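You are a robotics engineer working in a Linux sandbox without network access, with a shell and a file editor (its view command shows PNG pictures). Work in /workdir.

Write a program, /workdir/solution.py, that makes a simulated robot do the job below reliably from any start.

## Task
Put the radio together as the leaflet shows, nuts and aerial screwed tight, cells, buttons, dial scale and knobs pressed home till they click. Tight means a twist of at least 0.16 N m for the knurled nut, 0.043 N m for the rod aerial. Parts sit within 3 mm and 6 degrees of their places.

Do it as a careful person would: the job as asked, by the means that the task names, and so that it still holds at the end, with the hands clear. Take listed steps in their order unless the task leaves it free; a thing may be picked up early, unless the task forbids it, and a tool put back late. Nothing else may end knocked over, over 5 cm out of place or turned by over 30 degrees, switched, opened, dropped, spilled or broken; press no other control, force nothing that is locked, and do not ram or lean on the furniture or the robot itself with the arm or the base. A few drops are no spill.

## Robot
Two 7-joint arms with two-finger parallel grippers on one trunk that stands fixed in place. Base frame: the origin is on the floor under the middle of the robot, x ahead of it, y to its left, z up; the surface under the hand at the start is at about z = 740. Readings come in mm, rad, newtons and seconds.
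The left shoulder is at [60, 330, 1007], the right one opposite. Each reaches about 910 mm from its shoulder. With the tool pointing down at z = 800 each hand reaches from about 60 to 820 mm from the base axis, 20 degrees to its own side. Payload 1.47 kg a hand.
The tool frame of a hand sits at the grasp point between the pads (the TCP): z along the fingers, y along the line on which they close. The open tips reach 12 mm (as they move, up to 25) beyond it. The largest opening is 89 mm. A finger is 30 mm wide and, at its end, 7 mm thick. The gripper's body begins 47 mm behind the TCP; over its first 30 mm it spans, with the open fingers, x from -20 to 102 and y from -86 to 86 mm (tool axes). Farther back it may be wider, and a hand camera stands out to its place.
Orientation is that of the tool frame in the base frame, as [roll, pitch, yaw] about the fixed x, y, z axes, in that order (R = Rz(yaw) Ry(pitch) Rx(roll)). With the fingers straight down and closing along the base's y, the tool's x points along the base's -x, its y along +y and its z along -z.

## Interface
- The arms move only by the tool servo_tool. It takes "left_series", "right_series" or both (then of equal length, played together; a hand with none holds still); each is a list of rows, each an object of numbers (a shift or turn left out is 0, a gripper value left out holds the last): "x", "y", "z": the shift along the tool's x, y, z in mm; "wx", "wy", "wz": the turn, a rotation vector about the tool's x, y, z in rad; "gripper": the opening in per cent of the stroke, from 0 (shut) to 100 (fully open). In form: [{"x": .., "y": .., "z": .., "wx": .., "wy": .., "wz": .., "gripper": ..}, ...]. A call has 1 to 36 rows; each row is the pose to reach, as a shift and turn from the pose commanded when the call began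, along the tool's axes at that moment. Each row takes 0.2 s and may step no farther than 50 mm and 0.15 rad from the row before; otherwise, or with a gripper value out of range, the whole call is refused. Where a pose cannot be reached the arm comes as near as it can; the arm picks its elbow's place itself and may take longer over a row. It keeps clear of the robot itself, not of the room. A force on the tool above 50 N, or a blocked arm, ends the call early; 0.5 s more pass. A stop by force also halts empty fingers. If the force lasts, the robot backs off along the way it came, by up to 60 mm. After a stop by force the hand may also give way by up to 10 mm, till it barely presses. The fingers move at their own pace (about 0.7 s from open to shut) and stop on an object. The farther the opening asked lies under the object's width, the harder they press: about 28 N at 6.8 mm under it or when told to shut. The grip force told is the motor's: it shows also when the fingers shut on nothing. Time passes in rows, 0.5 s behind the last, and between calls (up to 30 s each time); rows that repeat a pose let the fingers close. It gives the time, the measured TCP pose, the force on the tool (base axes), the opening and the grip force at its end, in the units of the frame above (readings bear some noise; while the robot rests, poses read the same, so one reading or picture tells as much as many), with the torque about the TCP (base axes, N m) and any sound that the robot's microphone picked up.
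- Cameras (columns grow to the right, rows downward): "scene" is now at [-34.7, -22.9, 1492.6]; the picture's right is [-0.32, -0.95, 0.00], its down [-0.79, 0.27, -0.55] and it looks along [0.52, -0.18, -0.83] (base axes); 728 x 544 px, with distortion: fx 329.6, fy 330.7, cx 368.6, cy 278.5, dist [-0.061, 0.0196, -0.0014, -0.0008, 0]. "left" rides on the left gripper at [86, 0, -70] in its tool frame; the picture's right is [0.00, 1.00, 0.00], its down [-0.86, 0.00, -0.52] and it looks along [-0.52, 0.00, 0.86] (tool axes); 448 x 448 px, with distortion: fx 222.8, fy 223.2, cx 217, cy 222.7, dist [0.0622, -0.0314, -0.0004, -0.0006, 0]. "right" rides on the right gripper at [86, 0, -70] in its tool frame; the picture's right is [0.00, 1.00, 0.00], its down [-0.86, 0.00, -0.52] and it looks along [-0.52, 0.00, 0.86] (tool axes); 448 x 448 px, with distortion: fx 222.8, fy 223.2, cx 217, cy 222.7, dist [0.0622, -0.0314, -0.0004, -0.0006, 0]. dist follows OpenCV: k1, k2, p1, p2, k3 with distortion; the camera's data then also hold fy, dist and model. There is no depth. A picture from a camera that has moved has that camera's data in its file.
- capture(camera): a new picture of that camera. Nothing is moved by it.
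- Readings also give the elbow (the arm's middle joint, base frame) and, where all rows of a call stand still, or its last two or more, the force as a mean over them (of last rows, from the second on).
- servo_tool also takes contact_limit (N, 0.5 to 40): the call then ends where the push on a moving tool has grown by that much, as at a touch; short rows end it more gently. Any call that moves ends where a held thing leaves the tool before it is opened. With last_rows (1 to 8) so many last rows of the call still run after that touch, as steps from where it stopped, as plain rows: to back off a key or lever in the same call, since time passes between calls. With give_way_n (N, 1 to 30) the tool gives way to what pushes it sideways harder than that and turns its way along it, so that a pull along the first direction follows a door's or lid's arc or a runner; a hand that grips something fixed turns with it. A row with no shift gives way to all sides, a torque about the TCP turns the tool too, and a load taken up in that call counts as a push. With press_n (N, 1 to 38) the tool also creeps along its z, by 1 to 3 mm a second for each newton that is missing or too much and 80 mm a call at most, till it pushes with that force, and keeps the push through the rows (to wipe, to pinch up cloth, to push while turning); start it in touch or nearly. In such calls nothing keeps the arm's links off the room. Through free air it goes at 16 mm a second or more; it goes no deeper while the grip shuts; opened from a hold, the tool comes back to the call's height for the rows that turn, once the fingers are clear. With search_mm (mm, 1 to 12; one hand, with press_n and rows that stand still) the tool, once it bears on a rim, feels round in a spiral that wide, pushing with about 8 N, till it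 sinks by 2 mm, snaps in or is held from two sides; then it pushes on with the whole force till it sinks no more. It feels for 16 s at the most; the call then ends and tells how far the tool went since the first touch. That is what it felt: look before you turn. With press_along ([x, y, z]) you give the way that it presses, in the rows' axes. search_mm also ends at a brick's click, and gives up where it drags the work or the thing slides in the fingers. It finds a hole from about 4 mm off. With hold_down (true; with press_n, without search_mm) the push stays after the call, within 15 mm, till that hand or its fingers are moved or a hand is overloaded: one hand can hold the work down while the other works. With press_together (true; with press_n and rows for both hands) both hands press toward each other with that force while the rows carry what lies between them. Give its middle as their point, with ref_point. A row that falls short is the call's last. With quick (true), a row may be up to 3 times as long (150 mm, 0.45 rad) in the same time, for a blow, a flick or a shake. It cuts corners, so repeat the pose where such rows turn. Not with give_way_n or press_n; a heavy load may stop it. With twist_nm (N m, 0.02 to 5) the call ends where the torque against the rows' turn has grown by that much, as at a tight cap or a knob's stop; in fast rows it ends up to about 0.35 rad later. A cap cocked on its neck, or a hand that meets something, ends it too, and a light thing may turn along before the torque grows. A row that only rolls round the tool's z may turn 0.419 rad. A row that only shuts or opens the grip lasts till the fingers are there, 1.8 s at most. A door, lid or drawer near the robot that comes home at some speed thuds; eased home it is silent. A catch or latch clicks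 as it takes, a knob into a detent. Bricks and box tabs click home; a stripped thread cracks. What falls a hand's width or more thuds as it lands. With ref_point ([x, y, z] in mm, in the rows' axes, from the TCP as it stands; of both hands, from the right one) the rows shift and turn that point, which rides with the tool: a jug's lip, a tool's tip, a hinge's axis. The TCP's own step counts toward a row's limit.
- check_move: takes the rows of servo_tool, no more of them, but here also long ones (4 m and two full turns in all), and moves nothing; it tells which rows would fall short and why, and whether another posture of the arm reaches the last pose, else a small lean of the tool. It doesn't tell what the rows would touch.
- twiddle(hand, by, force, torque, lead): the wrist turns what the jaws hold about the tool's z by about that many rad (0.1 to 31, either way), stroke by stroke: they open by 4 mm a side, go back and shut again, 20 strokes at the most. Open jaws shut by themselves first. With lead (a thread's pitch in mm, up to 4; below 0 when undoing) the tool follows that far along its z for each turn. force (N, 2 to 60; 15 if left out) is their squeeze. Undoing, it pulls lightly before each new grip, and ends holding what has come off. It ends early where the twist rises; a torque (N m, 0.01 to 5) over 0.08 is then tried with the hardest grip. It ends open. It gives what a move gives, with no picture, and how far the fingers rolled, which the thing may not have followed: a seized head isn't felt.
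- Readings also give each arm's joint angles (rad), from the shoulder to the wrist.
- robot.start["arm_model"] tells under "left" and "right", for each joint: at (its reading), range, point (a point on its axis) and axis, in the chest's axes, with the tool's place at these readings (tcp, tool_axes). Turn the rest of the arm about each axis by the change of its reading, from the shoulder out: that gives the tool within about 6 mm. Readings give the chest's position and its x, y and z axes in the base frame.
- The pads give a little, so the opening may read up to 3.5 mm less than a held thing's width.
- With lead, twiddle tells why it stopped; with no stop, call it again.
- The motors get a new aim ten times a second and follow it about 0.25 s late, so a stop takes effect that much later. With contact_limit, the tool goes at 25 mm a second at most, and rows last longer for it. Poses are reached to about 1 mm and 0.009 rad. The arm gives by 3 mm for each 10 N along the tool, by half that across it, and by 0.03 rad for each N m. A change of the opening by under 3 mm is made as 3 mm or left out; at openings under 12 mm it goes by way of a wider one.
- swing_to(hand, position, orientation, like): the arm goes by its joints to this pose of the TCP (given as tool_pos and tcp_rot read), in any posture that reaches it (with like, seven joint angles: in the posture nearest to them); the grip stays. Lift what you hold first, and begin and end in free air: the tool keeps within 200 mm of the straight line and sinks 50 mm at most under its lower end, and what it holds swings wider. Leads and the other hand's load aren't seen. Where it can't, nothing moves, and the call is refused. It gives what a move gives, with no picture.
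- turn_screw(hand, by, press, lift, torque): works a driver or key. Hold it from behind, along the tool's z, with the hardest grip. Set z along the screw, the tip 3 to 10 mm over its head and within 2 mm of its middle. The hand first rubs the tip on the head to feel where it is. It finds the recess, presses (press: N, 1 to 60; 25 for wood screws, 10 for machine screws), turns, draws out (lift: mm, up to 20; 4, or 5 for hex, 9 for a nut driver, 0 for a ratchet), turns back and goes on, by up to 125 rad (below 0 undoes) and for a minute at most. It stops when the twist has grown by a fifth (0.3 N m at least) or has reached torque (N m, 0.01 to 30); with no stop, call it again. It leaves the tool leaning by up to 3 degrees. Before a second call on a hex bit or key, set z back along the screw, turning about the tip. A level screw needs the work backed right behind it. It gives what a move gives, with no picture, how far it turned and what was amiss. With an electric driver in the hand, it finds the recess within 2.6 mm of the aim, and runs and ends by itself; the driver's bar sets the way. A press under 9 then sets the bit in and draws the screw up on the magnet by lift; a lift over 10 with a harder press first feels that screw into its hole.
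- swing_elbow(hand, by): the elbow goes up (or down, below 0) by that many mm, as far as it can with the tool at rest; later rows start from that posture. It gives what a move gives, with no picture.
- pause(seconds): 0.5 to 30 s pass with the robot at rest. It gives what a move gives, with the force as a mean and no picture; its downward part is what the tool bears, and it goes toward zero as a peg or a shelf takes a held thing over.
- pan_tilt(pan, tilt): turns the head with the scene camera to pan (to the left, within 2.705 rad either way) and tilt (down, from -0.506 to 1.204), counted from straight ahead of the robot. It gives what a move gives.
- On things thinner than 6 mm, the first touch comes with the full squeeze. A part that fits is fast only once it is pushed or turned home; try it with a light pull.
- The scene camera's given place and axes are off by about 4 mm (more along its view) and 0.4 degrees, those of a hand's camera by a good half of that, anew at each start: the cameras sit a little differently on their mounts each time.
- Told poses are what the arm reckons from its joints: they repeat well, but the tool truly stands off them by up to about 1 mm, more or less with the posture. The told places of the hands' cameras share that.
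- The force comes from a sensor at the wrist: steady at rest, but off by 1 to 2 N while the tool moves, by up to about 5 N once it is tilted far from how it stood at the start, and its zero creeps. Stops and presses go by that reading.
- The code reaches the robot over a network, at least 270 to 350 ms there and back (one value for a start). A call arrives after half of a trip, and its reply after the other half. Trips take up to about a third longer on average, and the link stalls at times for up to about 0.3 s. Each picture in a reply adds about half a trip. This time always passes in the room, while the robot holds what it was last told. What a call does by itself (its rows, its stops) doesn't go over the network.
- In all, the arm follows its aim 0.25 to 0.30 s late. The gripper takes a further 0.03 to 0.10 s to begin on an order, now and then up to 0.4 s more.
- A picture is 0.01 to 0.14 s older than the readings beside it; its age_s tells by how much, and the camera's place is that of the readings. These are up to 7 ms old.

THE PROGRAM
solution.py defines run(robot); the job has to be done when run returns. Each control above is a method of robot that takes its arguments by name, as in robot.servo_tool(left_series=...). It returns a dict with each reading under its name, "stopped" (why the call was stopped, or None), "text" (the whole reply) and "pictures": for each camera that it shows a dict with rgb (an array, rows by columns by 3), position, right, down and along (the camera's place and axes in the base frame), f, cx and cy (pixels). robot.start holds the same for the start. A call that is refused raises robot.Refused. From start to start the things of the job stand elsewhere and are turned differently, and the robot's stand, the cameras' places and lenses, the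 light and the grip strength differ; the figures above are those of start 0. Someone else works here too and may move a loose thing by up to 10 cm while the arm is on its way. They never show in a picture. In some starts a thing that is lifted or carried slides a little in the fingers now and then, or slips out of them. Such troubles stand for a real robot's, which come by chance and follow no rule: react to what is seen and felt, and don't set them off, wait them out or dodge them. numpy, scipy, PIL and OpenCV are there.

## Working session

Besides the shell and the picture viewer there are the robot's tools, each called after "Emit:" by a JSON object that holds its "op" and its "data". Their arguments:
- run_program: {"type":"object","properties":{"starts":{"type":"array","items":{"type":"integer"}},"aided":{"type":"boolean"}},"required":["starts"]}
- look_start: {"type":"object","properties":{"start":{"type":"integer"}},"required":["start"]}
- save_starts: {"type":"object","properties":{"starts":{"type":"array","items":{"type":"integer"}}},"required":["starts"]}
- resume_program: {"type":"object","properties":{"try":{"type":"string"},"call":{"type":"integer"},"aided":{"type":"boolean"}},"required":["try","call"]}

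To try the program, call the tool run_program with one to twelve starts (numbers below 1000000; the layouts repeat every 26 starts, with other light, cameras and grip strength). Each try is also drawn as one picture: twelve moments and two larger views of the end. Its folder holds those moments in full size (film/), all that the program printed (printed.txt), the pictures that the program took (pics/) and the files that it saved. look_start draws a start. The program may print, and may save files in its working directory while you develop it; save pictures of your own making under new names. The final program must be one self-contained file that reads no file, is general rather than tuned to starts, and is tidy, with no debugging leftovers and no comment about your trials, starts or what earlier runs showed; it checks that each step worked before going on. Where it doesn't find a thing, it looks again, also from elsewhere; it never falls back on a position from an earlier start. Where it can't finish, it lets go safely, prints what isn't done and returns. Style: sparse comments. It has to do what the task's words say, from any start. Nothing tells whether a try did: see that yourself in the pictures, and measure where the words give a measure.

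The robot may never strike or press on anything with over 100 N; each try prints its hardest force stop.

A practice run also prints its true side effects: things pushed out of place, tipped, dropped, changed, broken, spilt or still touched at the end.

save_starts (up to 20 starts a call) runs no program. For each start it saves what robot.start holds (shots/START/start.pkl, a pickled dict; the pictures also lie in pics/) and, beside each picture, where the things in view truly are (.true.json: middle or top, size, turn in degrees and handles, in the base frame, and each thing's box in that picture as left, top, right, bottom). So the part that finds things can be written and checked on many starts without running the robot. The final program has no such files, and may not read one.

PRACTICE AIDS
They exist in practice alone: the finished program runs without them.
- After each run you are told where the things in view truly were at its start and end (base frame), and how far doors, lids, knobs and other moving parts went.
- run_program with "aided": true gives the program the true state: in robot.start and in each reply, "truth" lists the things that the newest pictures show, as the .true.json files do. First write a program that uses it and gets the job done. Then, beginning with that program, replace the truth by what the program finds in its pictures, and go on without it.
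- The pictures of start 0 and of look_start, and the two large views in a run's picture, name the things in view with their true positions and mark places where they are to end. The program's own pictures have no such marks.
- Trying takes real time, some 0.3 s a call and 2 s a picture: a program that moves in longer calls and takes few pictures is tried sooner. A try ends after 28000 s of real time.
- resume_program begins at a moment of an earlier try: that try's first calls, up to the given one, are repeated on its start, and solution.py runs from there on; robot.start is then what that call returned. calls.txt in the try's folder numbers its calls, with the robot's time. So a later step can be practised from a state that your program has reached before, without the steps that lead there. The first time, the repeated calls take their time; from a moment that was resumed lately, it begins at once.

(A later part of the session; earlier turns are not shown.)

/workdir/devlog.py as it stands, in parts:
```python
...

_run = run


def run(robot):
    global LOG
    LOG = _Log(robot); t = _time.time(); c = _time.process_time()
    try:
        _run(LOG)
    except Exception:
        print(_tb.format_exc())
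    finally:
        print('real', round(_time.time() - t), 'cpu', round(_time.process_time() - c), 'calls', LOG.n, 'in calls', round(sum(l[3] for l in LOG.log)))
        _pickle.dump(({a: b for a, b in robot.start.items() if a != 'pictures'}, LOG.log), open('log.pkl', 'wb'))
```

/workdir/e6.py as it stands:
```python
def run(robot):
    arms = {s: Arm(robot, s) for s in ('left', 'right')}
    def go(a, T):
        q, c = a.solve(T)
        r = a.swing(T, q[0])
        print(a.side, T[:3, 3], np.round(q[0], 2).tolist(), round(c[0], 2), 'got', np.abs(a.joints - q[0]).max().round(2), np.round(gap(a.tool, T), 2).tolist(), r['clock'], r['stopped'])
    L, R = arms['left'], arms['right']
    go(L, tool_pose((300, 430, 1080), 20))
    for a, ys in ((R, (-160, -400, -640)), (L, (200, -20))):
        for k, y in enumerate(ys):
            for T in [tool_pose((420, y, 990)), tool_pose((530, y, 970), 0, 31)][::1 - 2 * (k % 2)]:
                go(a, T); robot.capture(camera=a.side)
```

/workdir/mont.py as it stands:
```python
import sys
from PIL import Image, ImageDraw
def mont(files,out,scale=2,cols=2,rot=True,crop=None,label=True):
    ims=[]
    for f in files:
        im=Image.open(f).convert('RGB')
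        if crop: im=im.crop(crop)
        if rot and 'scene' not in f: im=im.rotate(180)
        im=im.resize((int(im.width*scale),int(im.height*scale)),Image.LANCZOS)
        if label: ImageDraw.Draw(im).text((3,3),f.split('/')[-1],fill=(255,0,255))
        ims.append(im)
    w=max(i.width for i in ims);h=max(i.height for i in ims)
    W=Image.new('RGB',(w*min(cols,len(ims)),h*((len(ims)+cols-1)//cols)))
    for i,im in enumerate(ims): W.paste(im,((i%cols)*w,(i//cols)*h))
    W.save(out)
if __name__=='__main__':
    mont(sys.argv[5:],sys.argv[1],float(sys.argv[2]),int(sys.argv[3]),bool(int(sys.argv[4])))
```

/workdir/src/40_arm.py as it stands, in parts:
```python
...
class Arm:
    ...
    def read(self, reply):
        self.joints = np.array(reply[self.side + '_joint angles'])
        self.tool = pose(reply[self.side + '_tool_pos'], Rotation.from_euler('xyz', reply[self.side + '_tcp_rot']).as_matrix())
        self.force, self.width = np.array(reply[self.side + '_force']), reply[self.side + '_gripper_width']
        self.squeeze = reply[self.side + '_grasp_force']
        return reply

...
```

Emit:
{"op": "run_program", "data": {"starts": [1,7,17,19]}}

```text
start 1: the program ran to its end; ended at 32 s after 21 calls; force stops 0; side effects: none; picture: runs/009_start1/film.png
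truly, at the start (base frame, mm): radio chassis middle [440.0, -455.0, 796.0], turned -162.0 degrees; transformer middle [705.0, -51.0, 751.0], turned 3.0 degrees; square speaker middle [755.0, 3.0, 750.0], turned 37.0 degrees; amplifier board middle [654.0, -113.0, 783.0], turned -90.0 degrees; tuner board middle [655.0, -189.0, 778.0], turned -90.0 degrees; ferrite rod middle [739.0, -244.0, 746.0], turned -79.0 degrees; radio cabinet middle [657.0, -698.0, 784.0], turned -41.0 degrees; control panel middle [382.0, -668.0, 750.0], turned -138.0 degrees; carrying handle middle [654.0, -407.0, 758.0], turned -94.0 degrees; radio cell middle [335.0, -75.0, 753.0], turned -140.0 degrees; radio cell middle [606.0, -231.0, 761.0], turned 173.0 degrees; radio cell middle [593.0, 103.0, 753.0], turned -7.0 degrees; knurled nut middle [704.0, -118.0, 746.0], turned 39.0 degrees; knurled nut middle [476.0, 52.0, 746.0], turned 94.0 degrees; red band button middle [330.0, -8.0, 746.0], turned 137.0 degrees; yellow band button middle [515.0, -11.0, 754.0], turned -126.0 degrees
truly, at the end (base frame, mm): radio chassis middle [440.0, -455.0, 796.0], turned -162.0 degrees; amplifier board middle [654.0, -113.0, 783.0], turned -90.0 degrees; tuner board middle [655.0, -189.0, 778.0], turned -90.0 degrees; ferrite rod middle [739.0, -244.0, 746.0], turned -79.0 degrees; radio cabinet middle [657.0, -698.0, 784.0], turned -41.0 degrees; control panel middle [382.0, -668.0, 750.0], turned -138.0 degrees; carrying handle middle [654.0, -407.0, 758.0], turned -94.0 degrees; radio cell middle [335.0, -75.0, 753.0], turned -140.0 degrees; radio cell middle [606.0, -231.0, 761.0], turned 173.0 degrees; radio cell middle [593.0, 103.0, 753.0], turned -7.0 degrees; knurled nut middle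 [476.0, 52.0, 746.0], turned 94.0 degrees; red band button middle [330.0, -8.0, 746.0], turned 137.0 degrees; yellow band button middle [515.0, -11.0, 754.0], turned -126.0 degrees; blue band button middle [351.0, -309.0, 746.0], turned 162.0 degrees; volume knob middle [559.0, -345.0, 748.0], turned 81.0 degrees; tuning knob middle [648.0, -537.0, 748.0], turned 40.0 degrees
left [ 300.  430. 1080.] [-0.39, -0.75, -0.0, 2.34, -0.0, 1.55, -0.05] 0.15 got 0.01 [0.28, 0.27] 3.4 None
right [ 420. -160.  990.] [0.44, -0.25, 0.0, 2.24, 0.0, 1.16, 0.44] 0.05 got 0.03 [0.51, 0.27] 6.8 None
right [ 530. -160.  970.] [0.23, -0.18, 0.15, 2.42, -0.42, 0.42, 0.72] 0.29 got 0.06 [0.68, 0.2] 9.3 None
right [ 530. -400.  970.] [-0.05, -0.27, -0.11, 2.54, 0.16, 0.35, -0.3] 0.15 got 0.02 [0.64, 0.36] 12.1 None
right [ 420. -400.  990.] [-0.19, -0.36, -0.0, 2.34, -0.0, 1.17, -0.19] 0.07 got 0.02 [0.36, 0.37] 14.7 None
right [ 420. -640.  990.] [-0.71, 0.0, -0.0, 1.97, 0.0, 1.17, -0.71] 0.02 got 0.04 [0.88, 0.15] 17.7 None
right [ 530. -640.  970.] [-0.71, 0.06, 0.05, 2.12, 0.59, 0.6, -1.09] 0.39 got 0.07 [0.1, 0.38] 20.8 None
left [420. 200. 990.] [0.34, -0.31, 0.0, 2.29, 0.0, 1.16, 0.35] 0.06 got 0.01 [0.5, 0.43] 23.3 None
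left [530. 200. 970.] [0.13, -0.23, 0.16, 2.48, -0.31, 0.38, 0.56] 0.23 got 0.0 [0.37, 0.2] 25.9 None
left [530. -20. 970.] [0.84, 0.14, -0.12, 2.01, -0.57, 0.65, 1.13] 0.37 got 0.01 [1.03, 0.24] 29.2 None
left [420. -20. 990.] [0.77, 0.09, 0.0, 1.86, -0.0, 1.18, 0.77] 0.01 got 0.02 [0.83, 0.17] 31.5 None
real 27 cpu 0 calls 21 in calls 27

start 7: the program ran to its end; ended at 30 s after 21 calls; force stops 0; side effects: none; picture: runs/009_start7/film.png
truly, at the start (base frame, mm): radio chassis middle [443.0, -304.0, 796.0], turned 95.0 degrees; transformer middle [620.0, -26.0, 759.0], turned 87.0 degrees; square speaker middle [757.0, 74.0, 750.0], turned -121.0 degrees; amplifier board middle [654.0, -13.0, 783.0], turned -90.0 degrees; tuner board middle [655.0, -89.0, 778.0], turned -90.0 degrees; ferrite rod middle [534.0, 65.0, 754.0], turned -90.0 degrees; radio cabinet middle [698.0, -600.0, 784.0], turned 120.0 degrees; control panel middle [464.0, -510.0, 750.0], turned -49.0 degrees; carrying handle middle [658.0, -284.0, 758.0], turned -143.0 degrees; radio cell middle [623.0, 65.0, 761.0], turned 42.0 degrees; radio cell middle [561.0, 180.0, 753.0], turned 162.0 degrees; radio cell middle [595.0, -158.0, 761.0], turned -24.0 degrees; knurled nut middle [401.0, -143.0, 746.0], turned -88.0 degrees; knurled nut middle [323.0, -12.0, 746.0], turned -177.0 degrees; red band button middle [488.0, -48.0, 754.0], turned -56.0 degrees; yellow band button middle [439.0, 38.0, 748.0], turned -91.0 degrees
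truly, at the end (base frame, mm): radio chassis middle [443.0, -304.0, 796.0], turned 95.0 degrees; transformer middle [620.0, -26.0, 759.0], turned 87.0 degrees; square speaker middle [757.0, 74.0, 750.0], turned -121.0 degrees; ferrite rod middle [534.0, 65.0, 754.0], turned -90.0 degrees; radio cabinet middle [698.0, -600.0, 784.0], turned 120.0 degrees; control panel middle [464.0, -510.0, 750.0], turned -49.0 degrees; carrying handle middle [658.0, -284.0, 758.0], turned -143.0 degrees; radio cell middle [623.0, 65.0, 761.0], turned 42.0 degrees; radio cell middle [561.0, 180.0, 753.0], turned 162.0 degrees; radio cell middle [595.0, -158.0, 761.0], turned -24.0 degrees; knurled nut middle [401.0, -143.0, 746.0], turned -88.0 degrees; knurled nut middle [323.0, -12.0, 746.0], turned -177.0 degrees; red band button middle [488.0, -48.0, 754.0], turned -56.0 degrees; yellow band button middle [439.0, 38.0, 748.0], turned -91.0 degrees; blue band button middle [408.0, -91.0, 746.0], turned 171.0 degrees; volume knob middle [386.0, -8.0, 748.0], turned 143.0 degrees
left [ 300.  430. 1080.] [-0.39, -0.75, -0.0, 2.34, -0.0, 1.55, -0.04] 0.15 got 0.01 [0.79, 0.23] 3.6 None
right [ 420. -160.  990.] [0.44, -0.25, 0.0, 2.24, 0.0, 1.16, 0.44] 0.05 got 0.02 [0.51, 0.19] 7.1 None
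right [ 530. -160.  970.] [0.23, -0.18, 0.15, 2.42, -0.42, 0.42, 0.72] 0.28 got 0.06 [0.24, 0.23] 9.5 None
right [ 530. -400.  970.] [-0.05, -0.28, -0.11, 2.54, 0.16, 0.35, -0.3] 0.15 got 0.01 [0.33, 0.3] 12.2 None
right [ 420. -400.  990.] [-0.19, -0.36, -0.0, 2.34, -0.0, 1.17, -0.19] 0.07 got 0.02 [0.28, 0.17] 14.7 None
right [ 420. -640.  990.] [-0.71, 0.0, -0.0, 1.97, -0.0, 1.17, -0.71] 0.02 got 0.09 [0.88, 0.06] 17.0 None
right [ 530. -640.  970.] [-0.71, 0.06, 0.05, 2.12, 0.59, 0.6, -1.09] 0.39 got 0.11 [0.6, 0.31] 19.3 None
left [420. 200. 990.] [0.34, -0.31, 0.0, 2.29, 0.0, 1.16, 0.35] 0.06 got 0.0 [0.91, 0.12] 22.5 None
left [530. 200. 970.] [0.13, -0.23, 0.16, 2.48, -0.31, 0.38, 0.56] 0.23 got 0.01 [1.03, 0.07] 25.0 None
left [530. -20. 970.] [0.84, 0.14, -0.12, 2.01, -0.57, 0.65, 1.13] 0.37 got 0.02 [0.49, 0.15] 27.4 None
left [420. -20. 990.] [0.77, 0.09, 0.0, 1.86, -0.0, 1.19, 0.77] 0.01 got 0.0 [0.81, 0.18] 29.7 None
real 27 cpu 0 calls 21 in calls 27

start 17: the program ran to its end; ended at 31 s after 21 calls; force stops 0; side effects: none; picture: runs/009_start17/film.png
truly, at the start (base frame, mm): radio chassis middle [357.0, -366.0, 796.0], turned -8.0 degrees; transformer middle [406.0, -64.0, 751.0], turned -4.0 degrees; square speaker middle [703.0, 40.0, 756.0], turned -169.0 degrees; amplifier board middle [662.0, -23.0, 783.0], turned -88.0 degrees; tuner board middle [666.0, -99.0, 778.0], turned -88.0 degrees; ferrite rod middle [496.0, 29.0, 754.0], turned 178.0 degrees; radio cabinet middle [638.0, -618.0, 784.0], turned 82.0 degrees; control panel middle [392.0, -533.0, 750.0], turned -142.0 degrees; carrying handle middle [641.0, -388.0, 758.0], turned 171.0 degrees; radio cell middle [521.0, -204.0, 757.0], turned 110.0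 degrees; radio cell middle [556.0, 197.0, 753.0], turned -8.0 degrees; radio cell middle [491.0, -304.0, 753.0], turned -122.0 degrees; knurled nut middle [374.0, -267.0, 746.0], turned 128.0 degrees; knurled nut middle [457.0, -125.0, 750.0], turned 47.0 degrees; red band button middle [520.0, -363.0, 746.0], turned -41.0 degrees; yellow band button middle [716.0, -142.0, 748.0], turned -88.0 degrees
truly, at the end (base frame, mm): radio chassis middle [357.0, -366.0, 796.0], turned -8.0 degrees; transformer middle [406.0, -64.0, 751.0], turned -4.0 degrees; tuner board middle [666.0, -99.0, 778.0], turned -88.0 degrees; ferrite rod middle [496.0, 29.0, 754.0], turned 178.0 degrees; radio cabinet middle [638.0, -618.0, 784.0], turned 82.0 degrees; control panel middle [392.0, -533.0, 750.0], turned -142.0 degrees; carrying handle middle [641.0, -388.0, 758.0], turned 171.0 degrees; radio cell middle [521.0, -204.0, 757.0], turned 110.0 degrees; radio cell middle [556.0, 197.0, 753.0], turned -8.0 degrees; radio cell middle [491.0, -304.0, 753.0], turned -122.0 degrees; knurled nut middle [374.0, -267.0, 746.0], turned 128.0 degrees; knurled nut middle [457.0, -125.0, 750.0], turned 47.0 degrees; red band button middle [520.0, -363.0, 746.0], turned -41.0 degrees; blue band button middle [651.0, 140.0, 746.0], turned -169.0 degrees; volume knob middle [363.0, -193.0, 748.0], turned -44.0 degrees; tuning knob middle [288.0, -249.0, 748.0], turned -89.0 degrees
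left [ 300.  430. 1080.] [-0.39, -0.75, -0.0, 2.34, -0.0, 1.55, -0.04] 0.15 got 0.02 [0.22, 0.09] 3.6 None
right [ 420. -160.  990.] [0.44, -0.25, 0.0, 2.24, 0.0, 1.16, 0.44] 0.05 got 0.04 [0.41, 0.15] 7.9 None
right [ 530. -160.  970.] [0.23, -0.18, 0.15, 2.42, -0.42, 0.42, 0.72] 0.28 got 0.05 [0.42, 0.23] 10.3 None
right [ 530. -400.  970.] [-0.05, -0.27, -0.11, 2.54, 0.16, 0.35, -0.3] 0.15 got 0.01 [0.93, 0.21] 13.1 None
right [ 420. -400.  990.] [-0.19, -0.36, -0.0, 2.34, -0.0, 1.17, -0.19] 0.07 got 0.02 [0.32, 0.32] 15.6 None
right [ 420. -640.  990.] [-0.71, 0.0, -0.0, 1.97, -0.0, 1.17, -0.71] 0.02 got 0.08 [0.88, 0.15] 18.0 None
right [ 530. -640.  970.] [-0.71, 0.06, 0.05, 2.12, 0.59, 0.6, -1.09] 0.39 got 0.11 [0.46, 0.41] 20.3 None
left [420. 200. 990.] [0.34, -0.31, 0.0, 2.29, 0.0, 1.16, 0.35] 0.06 got 0.01 [0.14, 0.12] 22.7 None
left [530. 200. 970.] [0.14, -0.22, 0.16, 2.48, -0.31, 0.39, 0.56] 0.23 got 0.01 [0.42, 0.29] 25.2 None
left [530. -20. 970.] [0.84, 0.15, -0.12, 2.01, -0.57, 0.65, 1.13] 0.37 got 0.02 [1.35, 0.27] 27.6 None
left [420. -20. 990.] [0.77, 0.09, 0.0, 1.86, -0.0, 1.19, 0.77] 0.01 got 0.01 [0.47, 0.34] 29.9 None
real 26 cpu 0 calls 21 in calls 26

start 19: the program ran to its end; ended at 33 s after 21 calls; force stops 0; side effects: none; picture: runs/009_start19/film.png
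truly, at the start (base frame, mm): radio chassis middle [516.0, -303.0, 796.0], turned 83.0 degrees; transformer middle [478.0, 182.0, 751.0], turned -86.0 degrees; square speaker middle [724.0, 101.0, 750.0], turned -80.0 degrees; amplifier board middle [654.0, -13.0, 783.0], turned -90.0 degrees; tuner board middle [655.0, -89.0, 778.0], turned -90.0 degrees; ferrite rod middle [735.0, -5.0, 746.0], turned 108.0 degrees; radio cabinet middle [768.0, -562.0, 784.0], turned -146.0 degrees; control panel middle [451.0, -625.0, 750.0], turned 177.0 degrees; carrying handle middle [393.0, -352.0, 758.0], turned 62.0 degrees; radio cell middle [464.0, -167.0, 761.0], turned -87.0 degrees; radio cell middle [353.0, -150.0, 753.0], turned -103.0 degrees; radio cell middle [376.0, -110.0, 753.0], turned 113.0 degrees; knurled nut middle [685.0, 174.0, 746.0], turned 160.0 degrees; knurled nut middle [735.0, -258.0, 746.0], turned -6.0 degrees; red band button middle [607.0, -171.0, 754.0], turned -167.0 degrees; yellow band button middle [492.0, -106.0, 754.0], turned -49.0 degrees
truly, at the end (base frame, mm): radio chassis middle [516.0, -303.0, 796.0], turned 83.0 degrees; transformer middle [478.0, 182.0, 751.0], turned -86.0 degrees; square speaker middle [724.0, 101.0, 750.0], turned -80.0 degrees; tuner board middle [655.0, -89.0, 778.0], turned -90.0 degrees; radio cabinet middle [768.0, -562.0, 784.0], turned -146.0 degrees; control panel middle [451.0, -625.0, 750.0], turned 177.0 degrees; carrying handle middle [393.0, -352.0, 758.0], turned 62.0 degrees; radio cell middle [464.0, -167.0, 761.0], turned -87.0 degrees; radio cell middle [353.0, -150.0, 753.0], turned -103.0 degrees; radio cell middle [376.0, -110.0, 753.0], turned 113.0 degrees; knurled nut middle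 [685.0, 174.0, 746.0], turned 160.0 degrees; knurled nut middle [735.0, -258.0, 746.0], turned -6.0 degrees; red band button middle [607.0, -171.0, 754.0], turned -167.0 degrees; yellow band button middle [492.0, -106.0, 754.0], turned -49.0 degrees; blue band button middle [537.0, 199.0, 746.0], turned 132.0 degrees; volume knob middle [371.0, 142.0, 748.0], turned 134.0 degrees
left [ 300.  430. 1080.] [-0.39, -0.75, -0.0, 2.34, -0.0, 1.55, -0.04] 0.15 got 0.0 [0.22, 0.24] 3.6 None
right [ 420. -160.  990.] [0.44, -0.25, 0.0, 2.24, 0.0, 1.16, 0.44] 0.05 got 0.0 [0.28, 0.23] 7.9 None
right [ 530. -160.  970.] [0.23, -0.18, 0.15, 2.42, -0.42, 0.42, 0.72] 0.29 got 0.01 [0.37, 0.28] 10.3 None
right [ 530. -400.  970.] [-0.05, -0.27, -0.11, 2.54, 0.16, 0.35, -0.3] 0.15 got 0.01 [0.63, 0.18] 13.3 None
right [ 420. -400.  990.] [-0.19, -0.36, -0.0, 2.34, -0.0, 1.17, -0.19] 0.07 got 0.01 [0.3, 0.15] 15.7 None
right [ 420. -640.  990.] [-0.71, 0.0, -0.0, 1.97, 0.0, 1.17, -0.71] 0.02 got 0.04 [1.07, 0.09] 18.7 None
right [ 530. -640.  970.] [-0.71, 0.06, 0.05, 2.12, 0.59, 0.6, -1.09] 0.39 got 0.07 [0.93, 0.3] 21.8 None
left [420. 200. 990.] [0.34, -0.31, 0.0, 2.29, 0.0, 1.16, 0.35] 0.06 got 0.01 [0.64, 0.12] 24.4 None
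left [530. 200. 970.] [0.13, -0.22, 0.16, 2.48, -0.31, 0.38, 0.56] 0.23 got 0.01 [0.41, 0.34] 26.9 None
left [530. -20. 970.] [0.84, 0.15, -0.12, 2.01, -0.57, 0.65, 1.13] 0.37 got 0.0 [0.86, 0.3] 30.2 None
left [420. -20. 990.] [0.77, 0.09, 0.0, 1.86, -0.0, 1.19, 0.77] 0.01 got 0.03 [0.73, 0.37] 32.4 None
real 28 cpu 0 calls 21 in calls 28
```

```bash
cd /workdir; ls runs
```

```text
002_start1
004_start0
005_start0
006_start0
007_start0
008_start0
009_start1
009_start17
009_start19
009_start7
```

```bash
cd /workdir && python3 mont.py tmp/a.png 0.85 5 0 $(ls runs/009_start7/pics/*.png | grep -v 000_); ls runs/009_start7/pics | head -20; ls -la runs/009_start7
```

```text
000_left.json
000_left.png
000_right.json
000_right.png
000_scene.json
000_scene.png
004_right.json
004_right.png
006_right.json
006_right.png
009_right.json
009_right.png
011_right.json
011_right.png
013_right.json
013_right.png
016_right.json
016_right.png
019_left.json
019_left.png
total 3712
drwxr-xr-x  4 agent agent    4096 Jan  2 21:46 .
drwxr-xr-x 12 agent agent    4096 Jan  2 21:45 ..
-rw-r--r--  1 agent agent     375 Jan  1  1970 calls.txt
drwxr-xr-x  2 agent agent    4096 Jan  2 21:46 film
-rw-r--r--  1 agent agent 1076603 Jan  1  1970 film.png
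-rw-r--r--  1 agent agent 2684402 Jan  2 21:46 log.pkl
drwxr-xr-x  2 agent agent    4096 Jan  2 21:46 pics
-rw-r--r--  1 agent agent    1191 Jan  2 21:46 printed.txt
-rw-r--r--  1 agent agent    9633 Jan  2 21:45 solution.py
```

View /workdir/tmp/a.png

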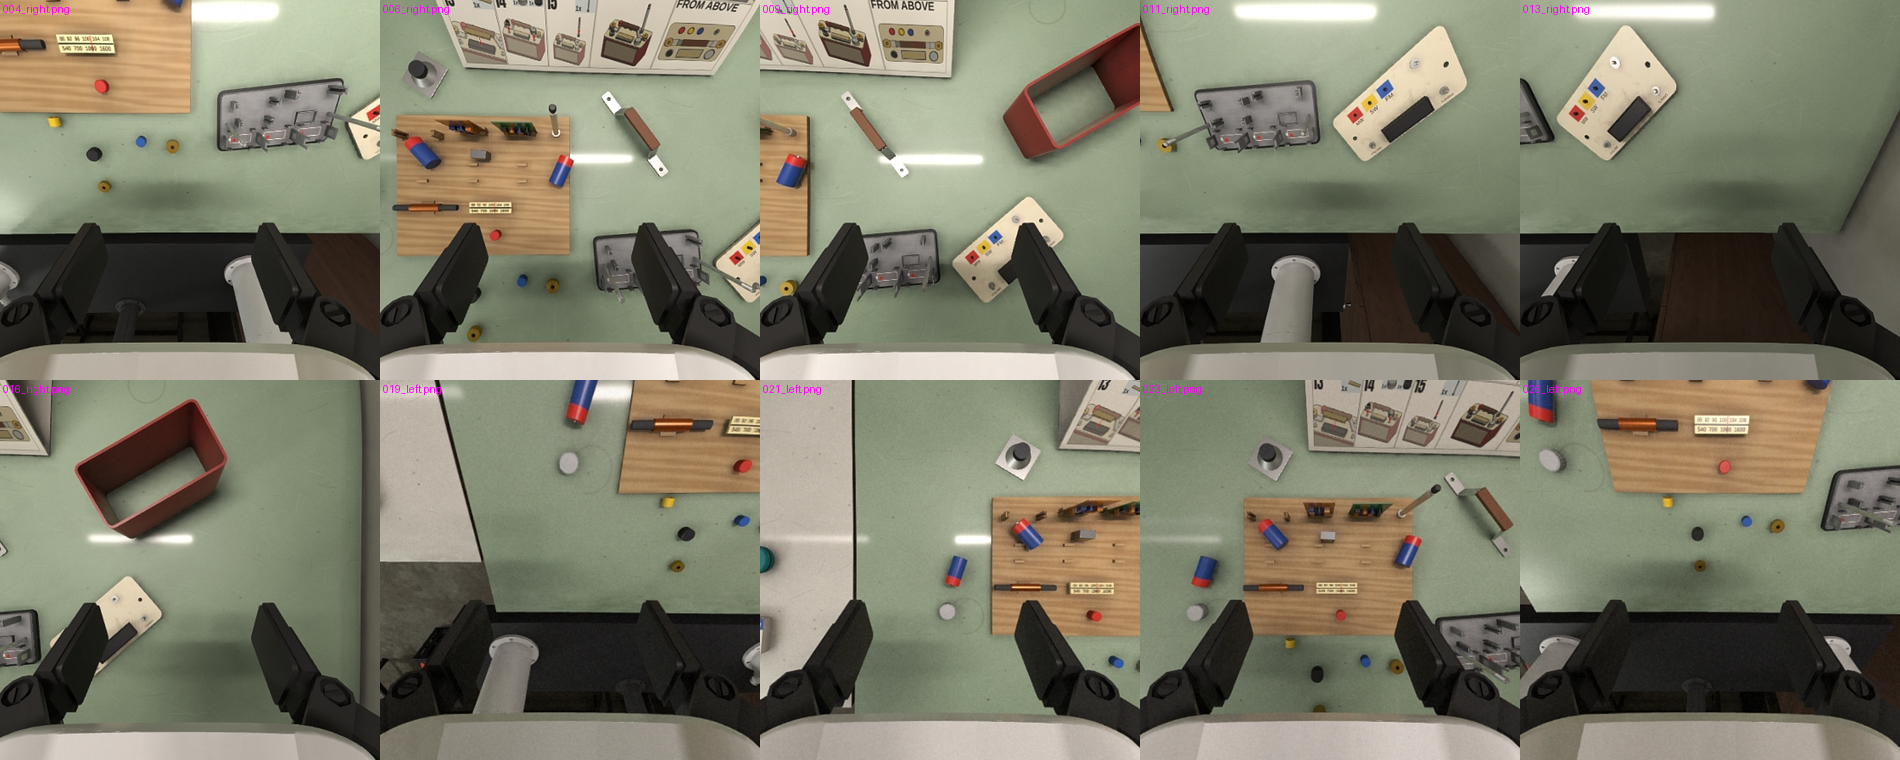

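```bash
cd /workdir && python3 - <<'E'
s=open('devlog.py').read()
s=s.replace("_run = run\n","""_run = run
_say, _lines = print, []


def print(*a, **k):
    _lines.append(' '.join(str(x) for x in a))
""").replace("print(_tb.format_exc())","print(_tb.format_exc()); _say(_tb.format_exc()[-600:])").replace("        print('real',","        open('dev.txt', 'w').write('\\n'.join(_lines) + '\\n')\n        _say('real',")
open('devlog.py','w').write(s)
E
sed -i 's/tool_pose((420, y, 990))/tool_pose((460, y, 990))/' e6.py; cat src/10_base.py src/40_arm.py e6.py devlog.py > solution.py
```

```text
(no output)
```

Emit:
{"op": "run_program", "data": {"starts": [0,6,9,10,16,18,21,25]}}

```text
start 0: the program ran to its end; ended at 32 s after 21 calls; force stops 0; side effects: none; picture: runs/010_start0/film.png
truly, at the start (base frame, mm): radio chassis middle [556.0, -286.0, 796.0], turned -90.0 degrees; transformer middle [701.0, 112.0, 755.0], turned -24.0 degrees; square speaker middle [278.0, -59.0, 750.0], turned -140.0 degrees; amplifier board middle [654.0, -13.0, 783.0], turned -90.0 degrees; tuner board middle [655.0, -89.0, 778.0], turned -90.0 degrees; ferrite rod middle [534.0, 65.0, 754.0], turned -90.0 degrees; radio cabinet middle [683.0, -544.0, 784.0], turned -123.0 degrees; control panel middle [489.0, -553.0, 750.0], turned 86.0 degrees; carrying handle middle [645.0, -295.0, 758.0], turned -90.0 degrees; radio cell middle [759.0, 71.0, 753.0], turned 39.0 degrees; radio cell middle [374.0, 96.0, 753.0], turned 59.0 degrees; radio cell middle [620.0, 113.0, 761.0], turned -40.0 degrees; knurled nut middle [711.0, -270.0, 746.0], turned 161.0 degrees; knurled nut middle [405.0, -104.0, 746.0], turned 156.0 degrees; red band button middle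 [602.0, -67.0, 754.0], turned -171.0 degrees; yellow band button middle [708.0, -129.0, 746.0], turned -19.0 degrees
truly, at the end (base frame, mm): radio chassis middle [556.0, -286.0, 796.0], turned -90.0 degrees; transformer middle [701.0, 112.0, 755.0], turned -24.0 degrees; square speaker middle [278.0, -59.0, 750.0], turned -140.0 degrees; amplifier board middle [654.0, -13.0, 783.0], turned -90.0 degrees; tuner board middle [655.0, -89.0, 778.0], turned -90.0 degrees; ferrite rod middle [534.0, 65.0, 754.0], turned -90.0 degrees; radio cabinet middle [683.0, -544.0, 784.0], turned -123.0 degrees; control panel middle [489.0, -553.0, 750.0], turned 86.0 degrees; carrying handle middle [645.0, -295.0, 758.0], turned -90.0 degrees; radio cell middle [374.0, 96.0, 753.0], turned 59.0 degrees; radio cell middle [620.0, 113.0, 761.0], turned -40.0 degrees; knurled nut middle [711.0, -270.0, 746.0], turned 161.0 degrees; knurled nut middle [405.0, -104.0, 746.0], turned 156.0 degrees; red band button middle [602.0, -67.0, 754.0], turned -171.0 degrees; yellow band button middle [708.0, -129.0, 746.0], turned -19.0 degrees; blue band button middle [460.0, -216.0, 746.0], turned -106.0 degrees
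real 25 cpu 0 calls 21 in calls 25

start 6: the program ran to its end; ended at 32 s after 21 calls; force stops 0; side effects: none; picture: runs/010_start6/film.png
truly, at the start (base frame, mm): radio chassis middle [537.0, -304.0, 796.0], turned -84.0 degrees; transformer middle [765.0, 36.0, 751.0], turned 123.0 degrees; square speaker middle [591.0, -129.0, 761.0], turned -171.0 degrees; amplifier board middle [654.0, -13.0, 783.0], turned -90.0 degrees; tuner board middle [655.0, -89.0, 778.0], turned -90.0 degrees; ferrite rod middle [411.0, -3.0, 749.0], turned 30.0 degrees; radio cabinet middle [722.0, -603.0, 784.0], turned 86.0 degrees; control panel middle [466.0, -537.0, 750.0], turned 15.0 degrees; carrying handle middle [664.0, -340.0, 758.0], turned 73.0 degrees; radio cell middle [828.0, 43.0, 753.0], turned -83.0 degrees; radio cell middle [421.0, 170.0, 753.0], turned -74.0 degrees; radio cell middle [393.0, 62.0, 753.0], turned 172.0 degrees; knurled nut middle [586.0, -42.0, 754.0], turned 101.0 degrees; knurled nut middle [324.0, -200.0, 746.0], turned -97.0 degrees; red band button middle [658.0, 185.0, 746.0], turned -40.0 degrees; yellow band button middle [481.0, -128.0, 754.0], turned 13.0 degrees
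truly, at the end (base frame, mm): radio chassis middle [537.0, -304.0, 796.0], turned -84.0 degrees; square speaker middle [591.0, -129.0, 761.0], turned -171.0 degrees; amplifier board middle [654.0, -13.0, 783.0], turned -90.0 degrees; tuner board middle [655.0, -89.0, 778.0], turned -90.0 degrees; ferrite rod middle [411.0, -3.0, 749.0], turned 30.0 degrees; radio cabinet middle [722.0, -603.0, 784.0], turned 86.0 degrees; control panel middle [466.0, -537.0, 750.0], turned 15.0 degrees; carrying handle middle [664.0, -340.0, 758.0], turned 73.0 degrees; radio cell middle [421.0, 170.0, 753.0], turned -74.0 degrees; radio cell middle [393.0, 62.0, 753.0], turned 172.0 degrees; knurled nut middle [586.0, -42.0, 754.0], turned 101.0 degrees; knurled nut middle [324.0, -200.0, 746.0], turned -97.0 degrees; red band button middle [658.0, 185.0, 746.0], turned -40.0 degrees; yellow band button middle [481.0, -128.0, 754.0], turned 13.0 degrees; blue band button middle [451.0, -328.0, 746.0], turned -28.0 degrees; volume knob middle [549.0, 156.0, 748.0], turned -177.0 degrees
real 26 cpu 0 calls 21 in calls 26

start 9: the program ran to its end; ended at 31 s after 21 calls; force stops 0; side effects: none; picture: runs/010_start9/film.png
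truly, at the start (base frame, mm): radio chassis middle [439.0, -345.0, 796.0], turned -112.0 degrees; transformer middle [584.0, 50.0, 759.0], turned 137.0 degrees; square speaker middle [689.0, 198.0, 750.0], turned -172.0 degrees; amplifier board middle [654.0, -13.0, 783.0], turned -90.0 degrees; tuner board middle [655.0, -89.0, 778.0], turned -90.0 degrees; ferrite rod middle [518.0, 98.0, 754.0], turned -98.0 degrees; radio cabinet middle [606.0, -547.0, 784.0], turned -82.0 degrees; control panel middle [427.0, -601.0, 750.0], turned 89.0 degrees; carrying handle middle [625.0, -221.0, 758.0], turned 8.0 degrees; radio cell middle [638.0, 171.0, 753.0], turned -50.0 degrees; radio cell middle [705.0, -77.0, 753.0], turned -104.0 degrees; radio cell middle [409.0, -48.0, 753.0], turned 147.0 degrees; knurled nut middle [770.0, 66.0, 746.0], turned -42.0 degrees; knurled nut middle [469.0, -9.0, 754.0], turned -98.0 degrees; red band button middle [551.0, -98.0, 754.0], turned 164.0 degrees; yellow band button middle [700.0, -173.0, 746.0], turned 129.0 degrees
truly, at the end (base frame, mm): radio chassis middle [439.0, -345.0, 796.0], turned -112.0 degrees; transformer middle [584.0, 50.0, 759.0], turned 137.0 degrees; square speaker middle [689.0, 198.0, 750.0], turned -172.0 degrees; amplifier board middle [654.0, -13.0, 783.0], turned -90.0 degrees; tuner board middle [655.0, -89.0, 778.0], turned -90.0 degrees; ferrite rod middle [518.0, 98.0, 754.0], turned -98.0 degrees; radio cabinet middle [606.0, -547.0, 784.0], turned -82.0 degrees; control panel middle [427.0, -601.0, 750.0], turned 89.0 degrees; carrying handle middle [625.0, -221.0, 758.0], turned 8.0 degrees; radio cell middle [638.0, 171.0, 753.0], turned -50.0 degrees; radio cell middle [705.0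, -77.0, 753.0], turned -104.0 degrees; radio cell middle [409.0, -48.0, 753.0], turned 147.0 degrees; knurled nut middle [469.0, -9.0, 754.0], turned -98.0 degrees; red band button middle [551.0, -98.0, 754.0], turned 164.0 degrees; yellow band button middle [700.0, -173.0, 746.0], turned 129.0 degrees; blue band button middle [368.0, -212.0, 746.0], turned 11.0 degrees
real 25 cpu 0 calls 21 in calls 25

start 10: the program ran to its end; ended at 32 s after 21 calls; force stops 0; side effects: none; picture: runs/010_start10/film.png
truly, at the start (base frame, mm): radio chassis middle [540.0, -282.0, 796.0], turned -93.0 degrees; transformer middle [407.0, -76.0, 751.0], turned -83.0 degrees; square speaker middle [283.0, 143.0, 750.0], turned -137.0 degrees; amplifier board middle [654.0, -13.0, 783.0], turned -90.0 degrees; tuner board middle [655.0, -89.0, 778.0], turned -90.0 degrees; ferrite rod middle [413.0, -187.0, 746.0], turned -26.0 degrees; radio cabinet middle [667.0, -554.0, 784.0], turned 42.0 degrees; control panel middle [315.0, -374.0, 750.0], turned 56.0 degrees; carrying handle middle [653.0, -296.0, 758.0], turned -79.0 degrees; radio cell middle [549.0, -141.0, 761.0], turned -100.0 degrees; radio cell middle [702.0, 73.0, 758.0], turned -157.0 degrees; radio cell middle [774.0, 119.0, 753.0], turned 166.0 degrees; knurled nut middle [696.0, -120.0, 748.0], turned 146.0 degrees; knurled nut middle [439.0, -280.0, 746.0], turned 19.0 degrees; red band button middle [501.0, 65.0, 754.0], turned -40.0 degrees; yellow band button middle [560.0, 215.0, 746.0], turned -11.0 degrees
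truly, at the end (base frame, mm): radio chassis middle [540.0, -282.0, 796.0], turned -93.0 degrees; transformer middle [407.0, -76.0, 751.0], turned -83.0 degrees; square speaker middle [283.0, 143.0, 750.0], turned -137.0 degrees; amplifier board middle [654.0, -13.0, 783.0], turned -90.0 degrees; tuner board middle [655.0, -89.0, 778.0], turned -90.0 degrees; ferrite rod middle [413.0, -187.0, 746.0], turned -26.0 degrees; radio cabinet middle [667.0, -554.0, 784.0], turned 42.0 degrees; control panel middle [315.0, -374.0, 750.0], turned 56.0 degrees; carrying handle middle [653.0, -296.0, 758.0], turned -79.0 degrees; radio cell middle [549.0, -141.0, 761.0], turned -100.0 degrees; radio cell middle [702.0, 73.0, 758.0], turned -157.0 degrees; radio cell middle [774.0, 119.0, 753.0], turned 166.0 degrees; knurled nut middle [439.0, -280.0, 746.0], turned 19.0 degrees; red band button middle [501.0, 65.0, 754.0], turned -40.0 degrees; yellow band button middle [560.0, 215.0, 746.0], turned -11.0 degrees; blue band button middle [433.0, -100.0, 748.0], turned 93.0 degrees
real 25 cpu 0 calls 21 in calls 25

start 16: the program ran to its end; ended at 34 s after 21 calls; force stops 0; side effects: none; picture: runs/010_start16/film.png
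truly, at the start (base frame, mm): radio chassis middle [485.0, -373.0, 796.0], turned -1.0 degrees; transformer middle [451.0, -66.0, 751.0], turned 127.0 degrees; square speaker middle [445.0, -246.0, 750.0], turned 153.0 degrees; amplifier board middle [704.0, -63.0, 783.0], turned -90.0 degrees; tuner board middle [705.0, -139.0, 778.0], turned -90.0 degrees; ferrite rod middle [542.0, 109.0, 747.0], turned 175.0 degrees; radio cabinet middle [823.0, -581.0, 784.0], turned 3.0 degrees; control panel middle [620.0, -563.0, 750.0], turned -97.0 degrees; carrying handle middle [704.0, -330.0, 758.0], turned 40.0 degrees; radio cell middle [601.0, -203.0, 761.0], turned 40.0 degrees; radio cell middle [596.0, 165.0, 753.0], turned 136.0 degrees; radio cell middle [731.0, 66.0, 761.0], turned -167.0 degrees; knurled nut middle [739.0, -442.0, 746.0], turned -136.0 degrees; knurled nut middle [318.0, -90.0, 746.0], turned 33.0 degrees; red band button middle [655.0, 103.0, 746.0], turned 14.0 degrees; yellow band button middle [768.0, -12.0, 746.0], turned -67.0 degrees
truly, at the end (base frame, mm): radio chassis middle [485.0, -373.0, 796.0], turned -1.0 degrees; transformer middle [451.0, -66.0, 751.0], turned 127.0 degrees; square speaker middle [445.0, -246.0, 750.0], turned 153.0 degrees; amplifier board middle [704.0, -63.0, 783.0], turned -90.0 degrees; tuner board middle [705.0, -139.0, 778.0], turned -90.0 degrees; ferrite rod middle [542.0, 109.0, 747.0], turned 175.0 degrees; radio cabinet middle [823.0, -581.0, 784.0], turned 3.0 degrees; control panel middle [620.0, -563.0, 750.0], turned -97.0 degrees; carrying handle middle [704.0, -330.0, 758.0], turned 40.0 degrees; radio cell middle [601.0, -203.0, 761.0], turned 40.0 degrees; radio cell middle [596.0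, 165.0, 753.0], turned 136.0 degrees; knurled nut middle [739.0, -442.0, 746.0], turned -136.0 degrees; knurled nut middle [318.0, -90.0, 746.0], turned 33.0 degrees; red band button middle [655.0, 103.0, 746.0], turned 14.0 degrees; volume knob middle [442.0, -1.0, 748.0], turned 148.0 degrees; tuning knob middle [442.0, -528.0, 748.0], turned 124.0 degrees
real 26 cpu 0 calls 21 in calls 26

start 18: the program ran to its end; ended at 34 s after 21 calls; force stops 0; side effects: none; picture: runs/010_start18/film.png
truly, at the start (base frame, mm): radio chassis middle [590.0, -322.0, 796.0], turned -89.0 degrees; transformer middle [358.0, -129.0, 751.0], turned -108.0 degrees; square speaker middle [753.0, 112.0, 756.0], turned 66.0 degrees; amplifier board middle [704.0, -13.0, 783.0], turned -90.0 degrees; tuner board middle [705.0, -89.0, 778.0], turned -90.0 degrees; ferrite rod middle [536.0, -181.0, 746.0], turned 2.0 degrees; radio cabinet middle [715.0, -612.0, 784.0], turned -48.0 degrees; control panel middle [436.0, -558.0, 750.0], turned -21.0 degrees; carrying handle middle [704.0, -369.0, 758.0], turned -109.0 degrees; radio cell middle [508.0, 15.0, 761.0], turned -128.0 degrees; radio cell middle [613.0, 218.0, 753.0], turned -37.0 degrees; radio cell middle [536.0, 95.0, 761.0], turned -4.0 degrees; knurled nut middle [386.0, -372.0, 746.0], turned -144.0 degrees; knurled nut middle [401.0, -197.0, 746.0], turned -166.0 degrees; yellow band button middle [494.0, -230.0, 746.0], turned -175.0 degrees; blue band button middle [703.0, -241.0, 746.0], turned 143.0 degrees
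truly, at the end (base frame, mm): radio chassis middle [590.0, -322.0, 796.0], turned -89.0 degrees; transformer middle [358.0, -129.0, 751.0], turned -108.0 degrees; square speaker middle [753.0, 112.0, 756.0], turned 66.0 degrees; amplifier board middle [704.0, -13.0, 783.0], turned -90.0 degrees; tuner board middle [705.0, -89.0, 778.0], turned -90.0 degrees; ferrite rod middle [536.0, -181.0, 746.0], turned 2.0 degrees; radio cabinet middle [715.0, -612.0, 784.0], turned -48.0 degrees; control panel middle [436.0, -558.0, 750.0], turned -21.0 degrees; carrying handle middle [704.0, -369.0, 758.0], turned -109.0 degrees; radio cell middle [508.0, 15.0, 761.0], turned -128.0 degrees; radio cell middle [613.0, 218.0, 753.0], turned -37.0 degrees; radio cell middle [536.0, 95.0, 761.0], turned -4.0 degrees; knurled nut middle [386.0, -372.0, 746.0], turned -144.0 degrees; knurled nut middle [401.0, -197.0, 746.0], turned -166.0 degrees; yellow band button middle [494.0, -230.0, 746.0], turned -175.0 degrees; blue band button middle [703.0, -241.0, 746.0], turned 143.0 degrees
real 27 cpu 0 calls 21 in calls 26

start 21: the program ran to its end; ended at 33 s after 21 calls; force stops 0; side effects: none; picture: runs/010_start21/film.png
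truly, at the start (base frame, mm): radio chassis middle [490.0, -260.0, 796.0], turned 179.0 degrees; transformer middle [702.0, -76.0, 755.0], turned -146.0 degrees; square speaker middle [369.0, -89.0, 750.0], turned -161.0 degrees; amplifier board middle [654.0, -13.0, 783.0], turned -90.0 degrees; tuner board middle [655.0, -89.0, 778.0], turned -90.0 degrees; ferrite rod middle [822.0, 122.0, 746.0], turned -176.0 degrees; radio cabinet middle [670.0, -639.0, 784.0], turned -72.0 degrees; control panel middle [432.0, -587.0, 750.0], turned 5.0 degrees; carrying handle middle [626.0, -321.0, 758.0], turned -88.0 degrees; radio cell middle [363.0, -4.0, 753.0], turned -83.0 degrees; radio cell middle [589.0, 212.0, 753.0], turned 94.0 degrees; radio cell middle [490.0, -385.0, 753.0], turned -174.0 degrees; knurled nut middle [638.0, 109.0, 754.0], turned -55.0 degrees; knurled nut middle [390.0, -394.0, 746.0], turned 103.0 degrees; red band button middle [634.0, 68.0, 754.0], turned 21.0 degrees; yellow band button middle [364.0, -187.0, 746.0], turned 80.0 degrees
truly, at the end (base frame, mm): radio chassis middle [490.0, -260.0, 796.0], turned 179.0 degrees; square speaker middle [369.0, -89.0, 750.0], turned -161.0 degrees; amplifier board middle [654.0, -13.0, 783.0], turned -90.0 degrees; tuner board middle [655.0, -89.0, 778.0], turned -90.0 degrees; ferrite rod middle [822.0, 122.0, 746.0], turned -176.0 degrees; radio cabinet middle [670.0, -639.0, 784.0], turned -72.0 degrees; control panel middle [432.0, -587.0, 750.0], turned 5.0 degrees; carrying handle middle [626.0, -321.0, 758.0], turned -88.0 degrees; radio cell middle [363.0, -4.0, 753.0], turned -83.0 degrees; radio cell middle [589.0, 212.0, 753.0], turned 94.0 degrees; radio cell middle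 [490.0, -385.0, 753.0], turned -174.0 degrees; knurled nut middle [638.0, 109.0, 754.0], turned -55.0 degrees; knurled nut middle [390.0, -394.0, 746.0], turned 103.0 degrees; red band button middle [634.0, 68.0, 754.0], turned 21.0 degrees; yellow band button middle [364.0, -187.0, 746.0], turned 80.0 degrees; volume knob middle [689.0, -347.0, 748.0], turned -120.0 degrees
real 26 cpu 0 calls 21 in calls 26

start 25: the program ran to its end; ended at 33 s after 21 calls; force stops 0; side effects: none; picture: runs/010_start25/film.png
truly, at the start (base frame, mm): radio chassis middle [542.0, -290.0, 796.0], turned 98.0 degrees; transformer middle [551.0, 18.0, 759.0], turned 142.0 degrees; square speaker middle [832.0, 93.0, 750.0], turned -45.0 degrees; amplifier board middle [654.0, -13.0, 783.0], turned -90.0 degrees; tuner board middle [655.0, -89.0, 778.0], turned -90.0 degrees; ferrite rod middle [403.0, -251.0, 746.0], turned -41.0 degrees; radio cabinet middle [756.0, -553.0, 784.0], turned 33.0 degrees; control panel middle [466.0, -598.0, 750.0], turned 125.0 degrees; carrying handle middle [638.0, -348.0, 758.0], turned -87.0 degrees; radio cell middle [724.0, -214.0, 753.0], turned 147.0 degrees; radio cell middle [392.0, 81.0, 753.0], turned 58.0 degrees; radio cell middle [476.0, -4.0, 761.0], turned -63.0 degrees; knurled nut middle [491.0, 126.0, 750.0], turned 96.0 degrees; knurled nut middle [376.0, -330.0, 746.0], turned -69.0 degrees; red band button middle [370.0, -68.0, 746.0], turned 100.0 degrees; yellow band button middle [728.0, 121.0, 746.0], turned 160.0 degrees
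truly, at the end (base frame, mm): radio chassis middle [542.0, -290.0, 796.0], turned 98.0 degrees; transformer middle [551.0, 18.0, 759.0], turned 142.0 degrees; square speaker middle [832.0, 93.0, 750.0], turned -45.0 degrees; amplifier board middle [654.0, -13.0, 783.0], turned -90.0 degrees; tuner board middle [655.0, -89.0, 778.0], turned -90.0 degrees; ferrite rod middle [403.0, -251.0, 746.0], turned -41.0 degrees; radio cabinet middle [756.0, -553.0, 784.0], turned 33.0 degrees; control panel middle [466.0, -598.0, 750.0], turned 125.0 degrees; carrying handle middle [638.0, -348.0, 758.0], turned -87.0 degrees; radio cell middle [724.0, -214.0, 753.0], turned 147.0 degrees; radio cell middle [392.0, 81.0, 753.0], turned 58.0 degrees; radio cell middle [476.0, -4.0, 761.0], turned -63.0 degrees; knurled nut middle [491.0, 126.0, 750.0], turned 96.0 degrees; knurled nut middle [376.0, -330.0, 746.0], turned -69.0 degrees; red band button middle [370.0, -68.0, 746.0], turned 100.0 degrees; yellow band button middle [728.0, 121.0, 746.0], turned 160.0 degrees
real 27 cpu 0 calls 21 in calls 27
```

```bash
cd /workdir; ls -l --time-style=full-iso runs/010_*/log.pkl
```

```text
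-rw-r--r-- 1 agent agent 2641602 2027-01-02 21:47:55.565943245 +0000 runs/010_start0/log.pkl
-rw-r--r-- 1 agent agent 2597460 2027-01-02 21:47:54.166255909 +0000 runs/010_start10/log.pkl
-rw-r--r-- 1 agent agent 2675342 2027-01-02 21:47:44.466119167 +0000 runs/010_start16/log.pkl
-rw-r--r-- 1 agent agent 2466175 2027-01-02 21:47:54.779982112 +0000 runs/010_start18/log.pkl
-rw-r--r-- 1 agent agent 2671055 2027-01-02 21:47:56.828603700 +0000 runs/010_start21/log.pkl
-rw-r--r-- 1 agent agent 2546328 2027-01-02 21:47:44.842090494 +0000 runs/010_start25/log.pkl
-rw-r--r-- 1 agent agent 2836980 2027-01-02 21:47:43.762959874 +0000 runs/010_start6/log.pkl
-rw-r--r-- 1 agent agent 2486384 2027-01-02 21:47:42.994959846 +0000 runs/010_start9/log.pkl
```

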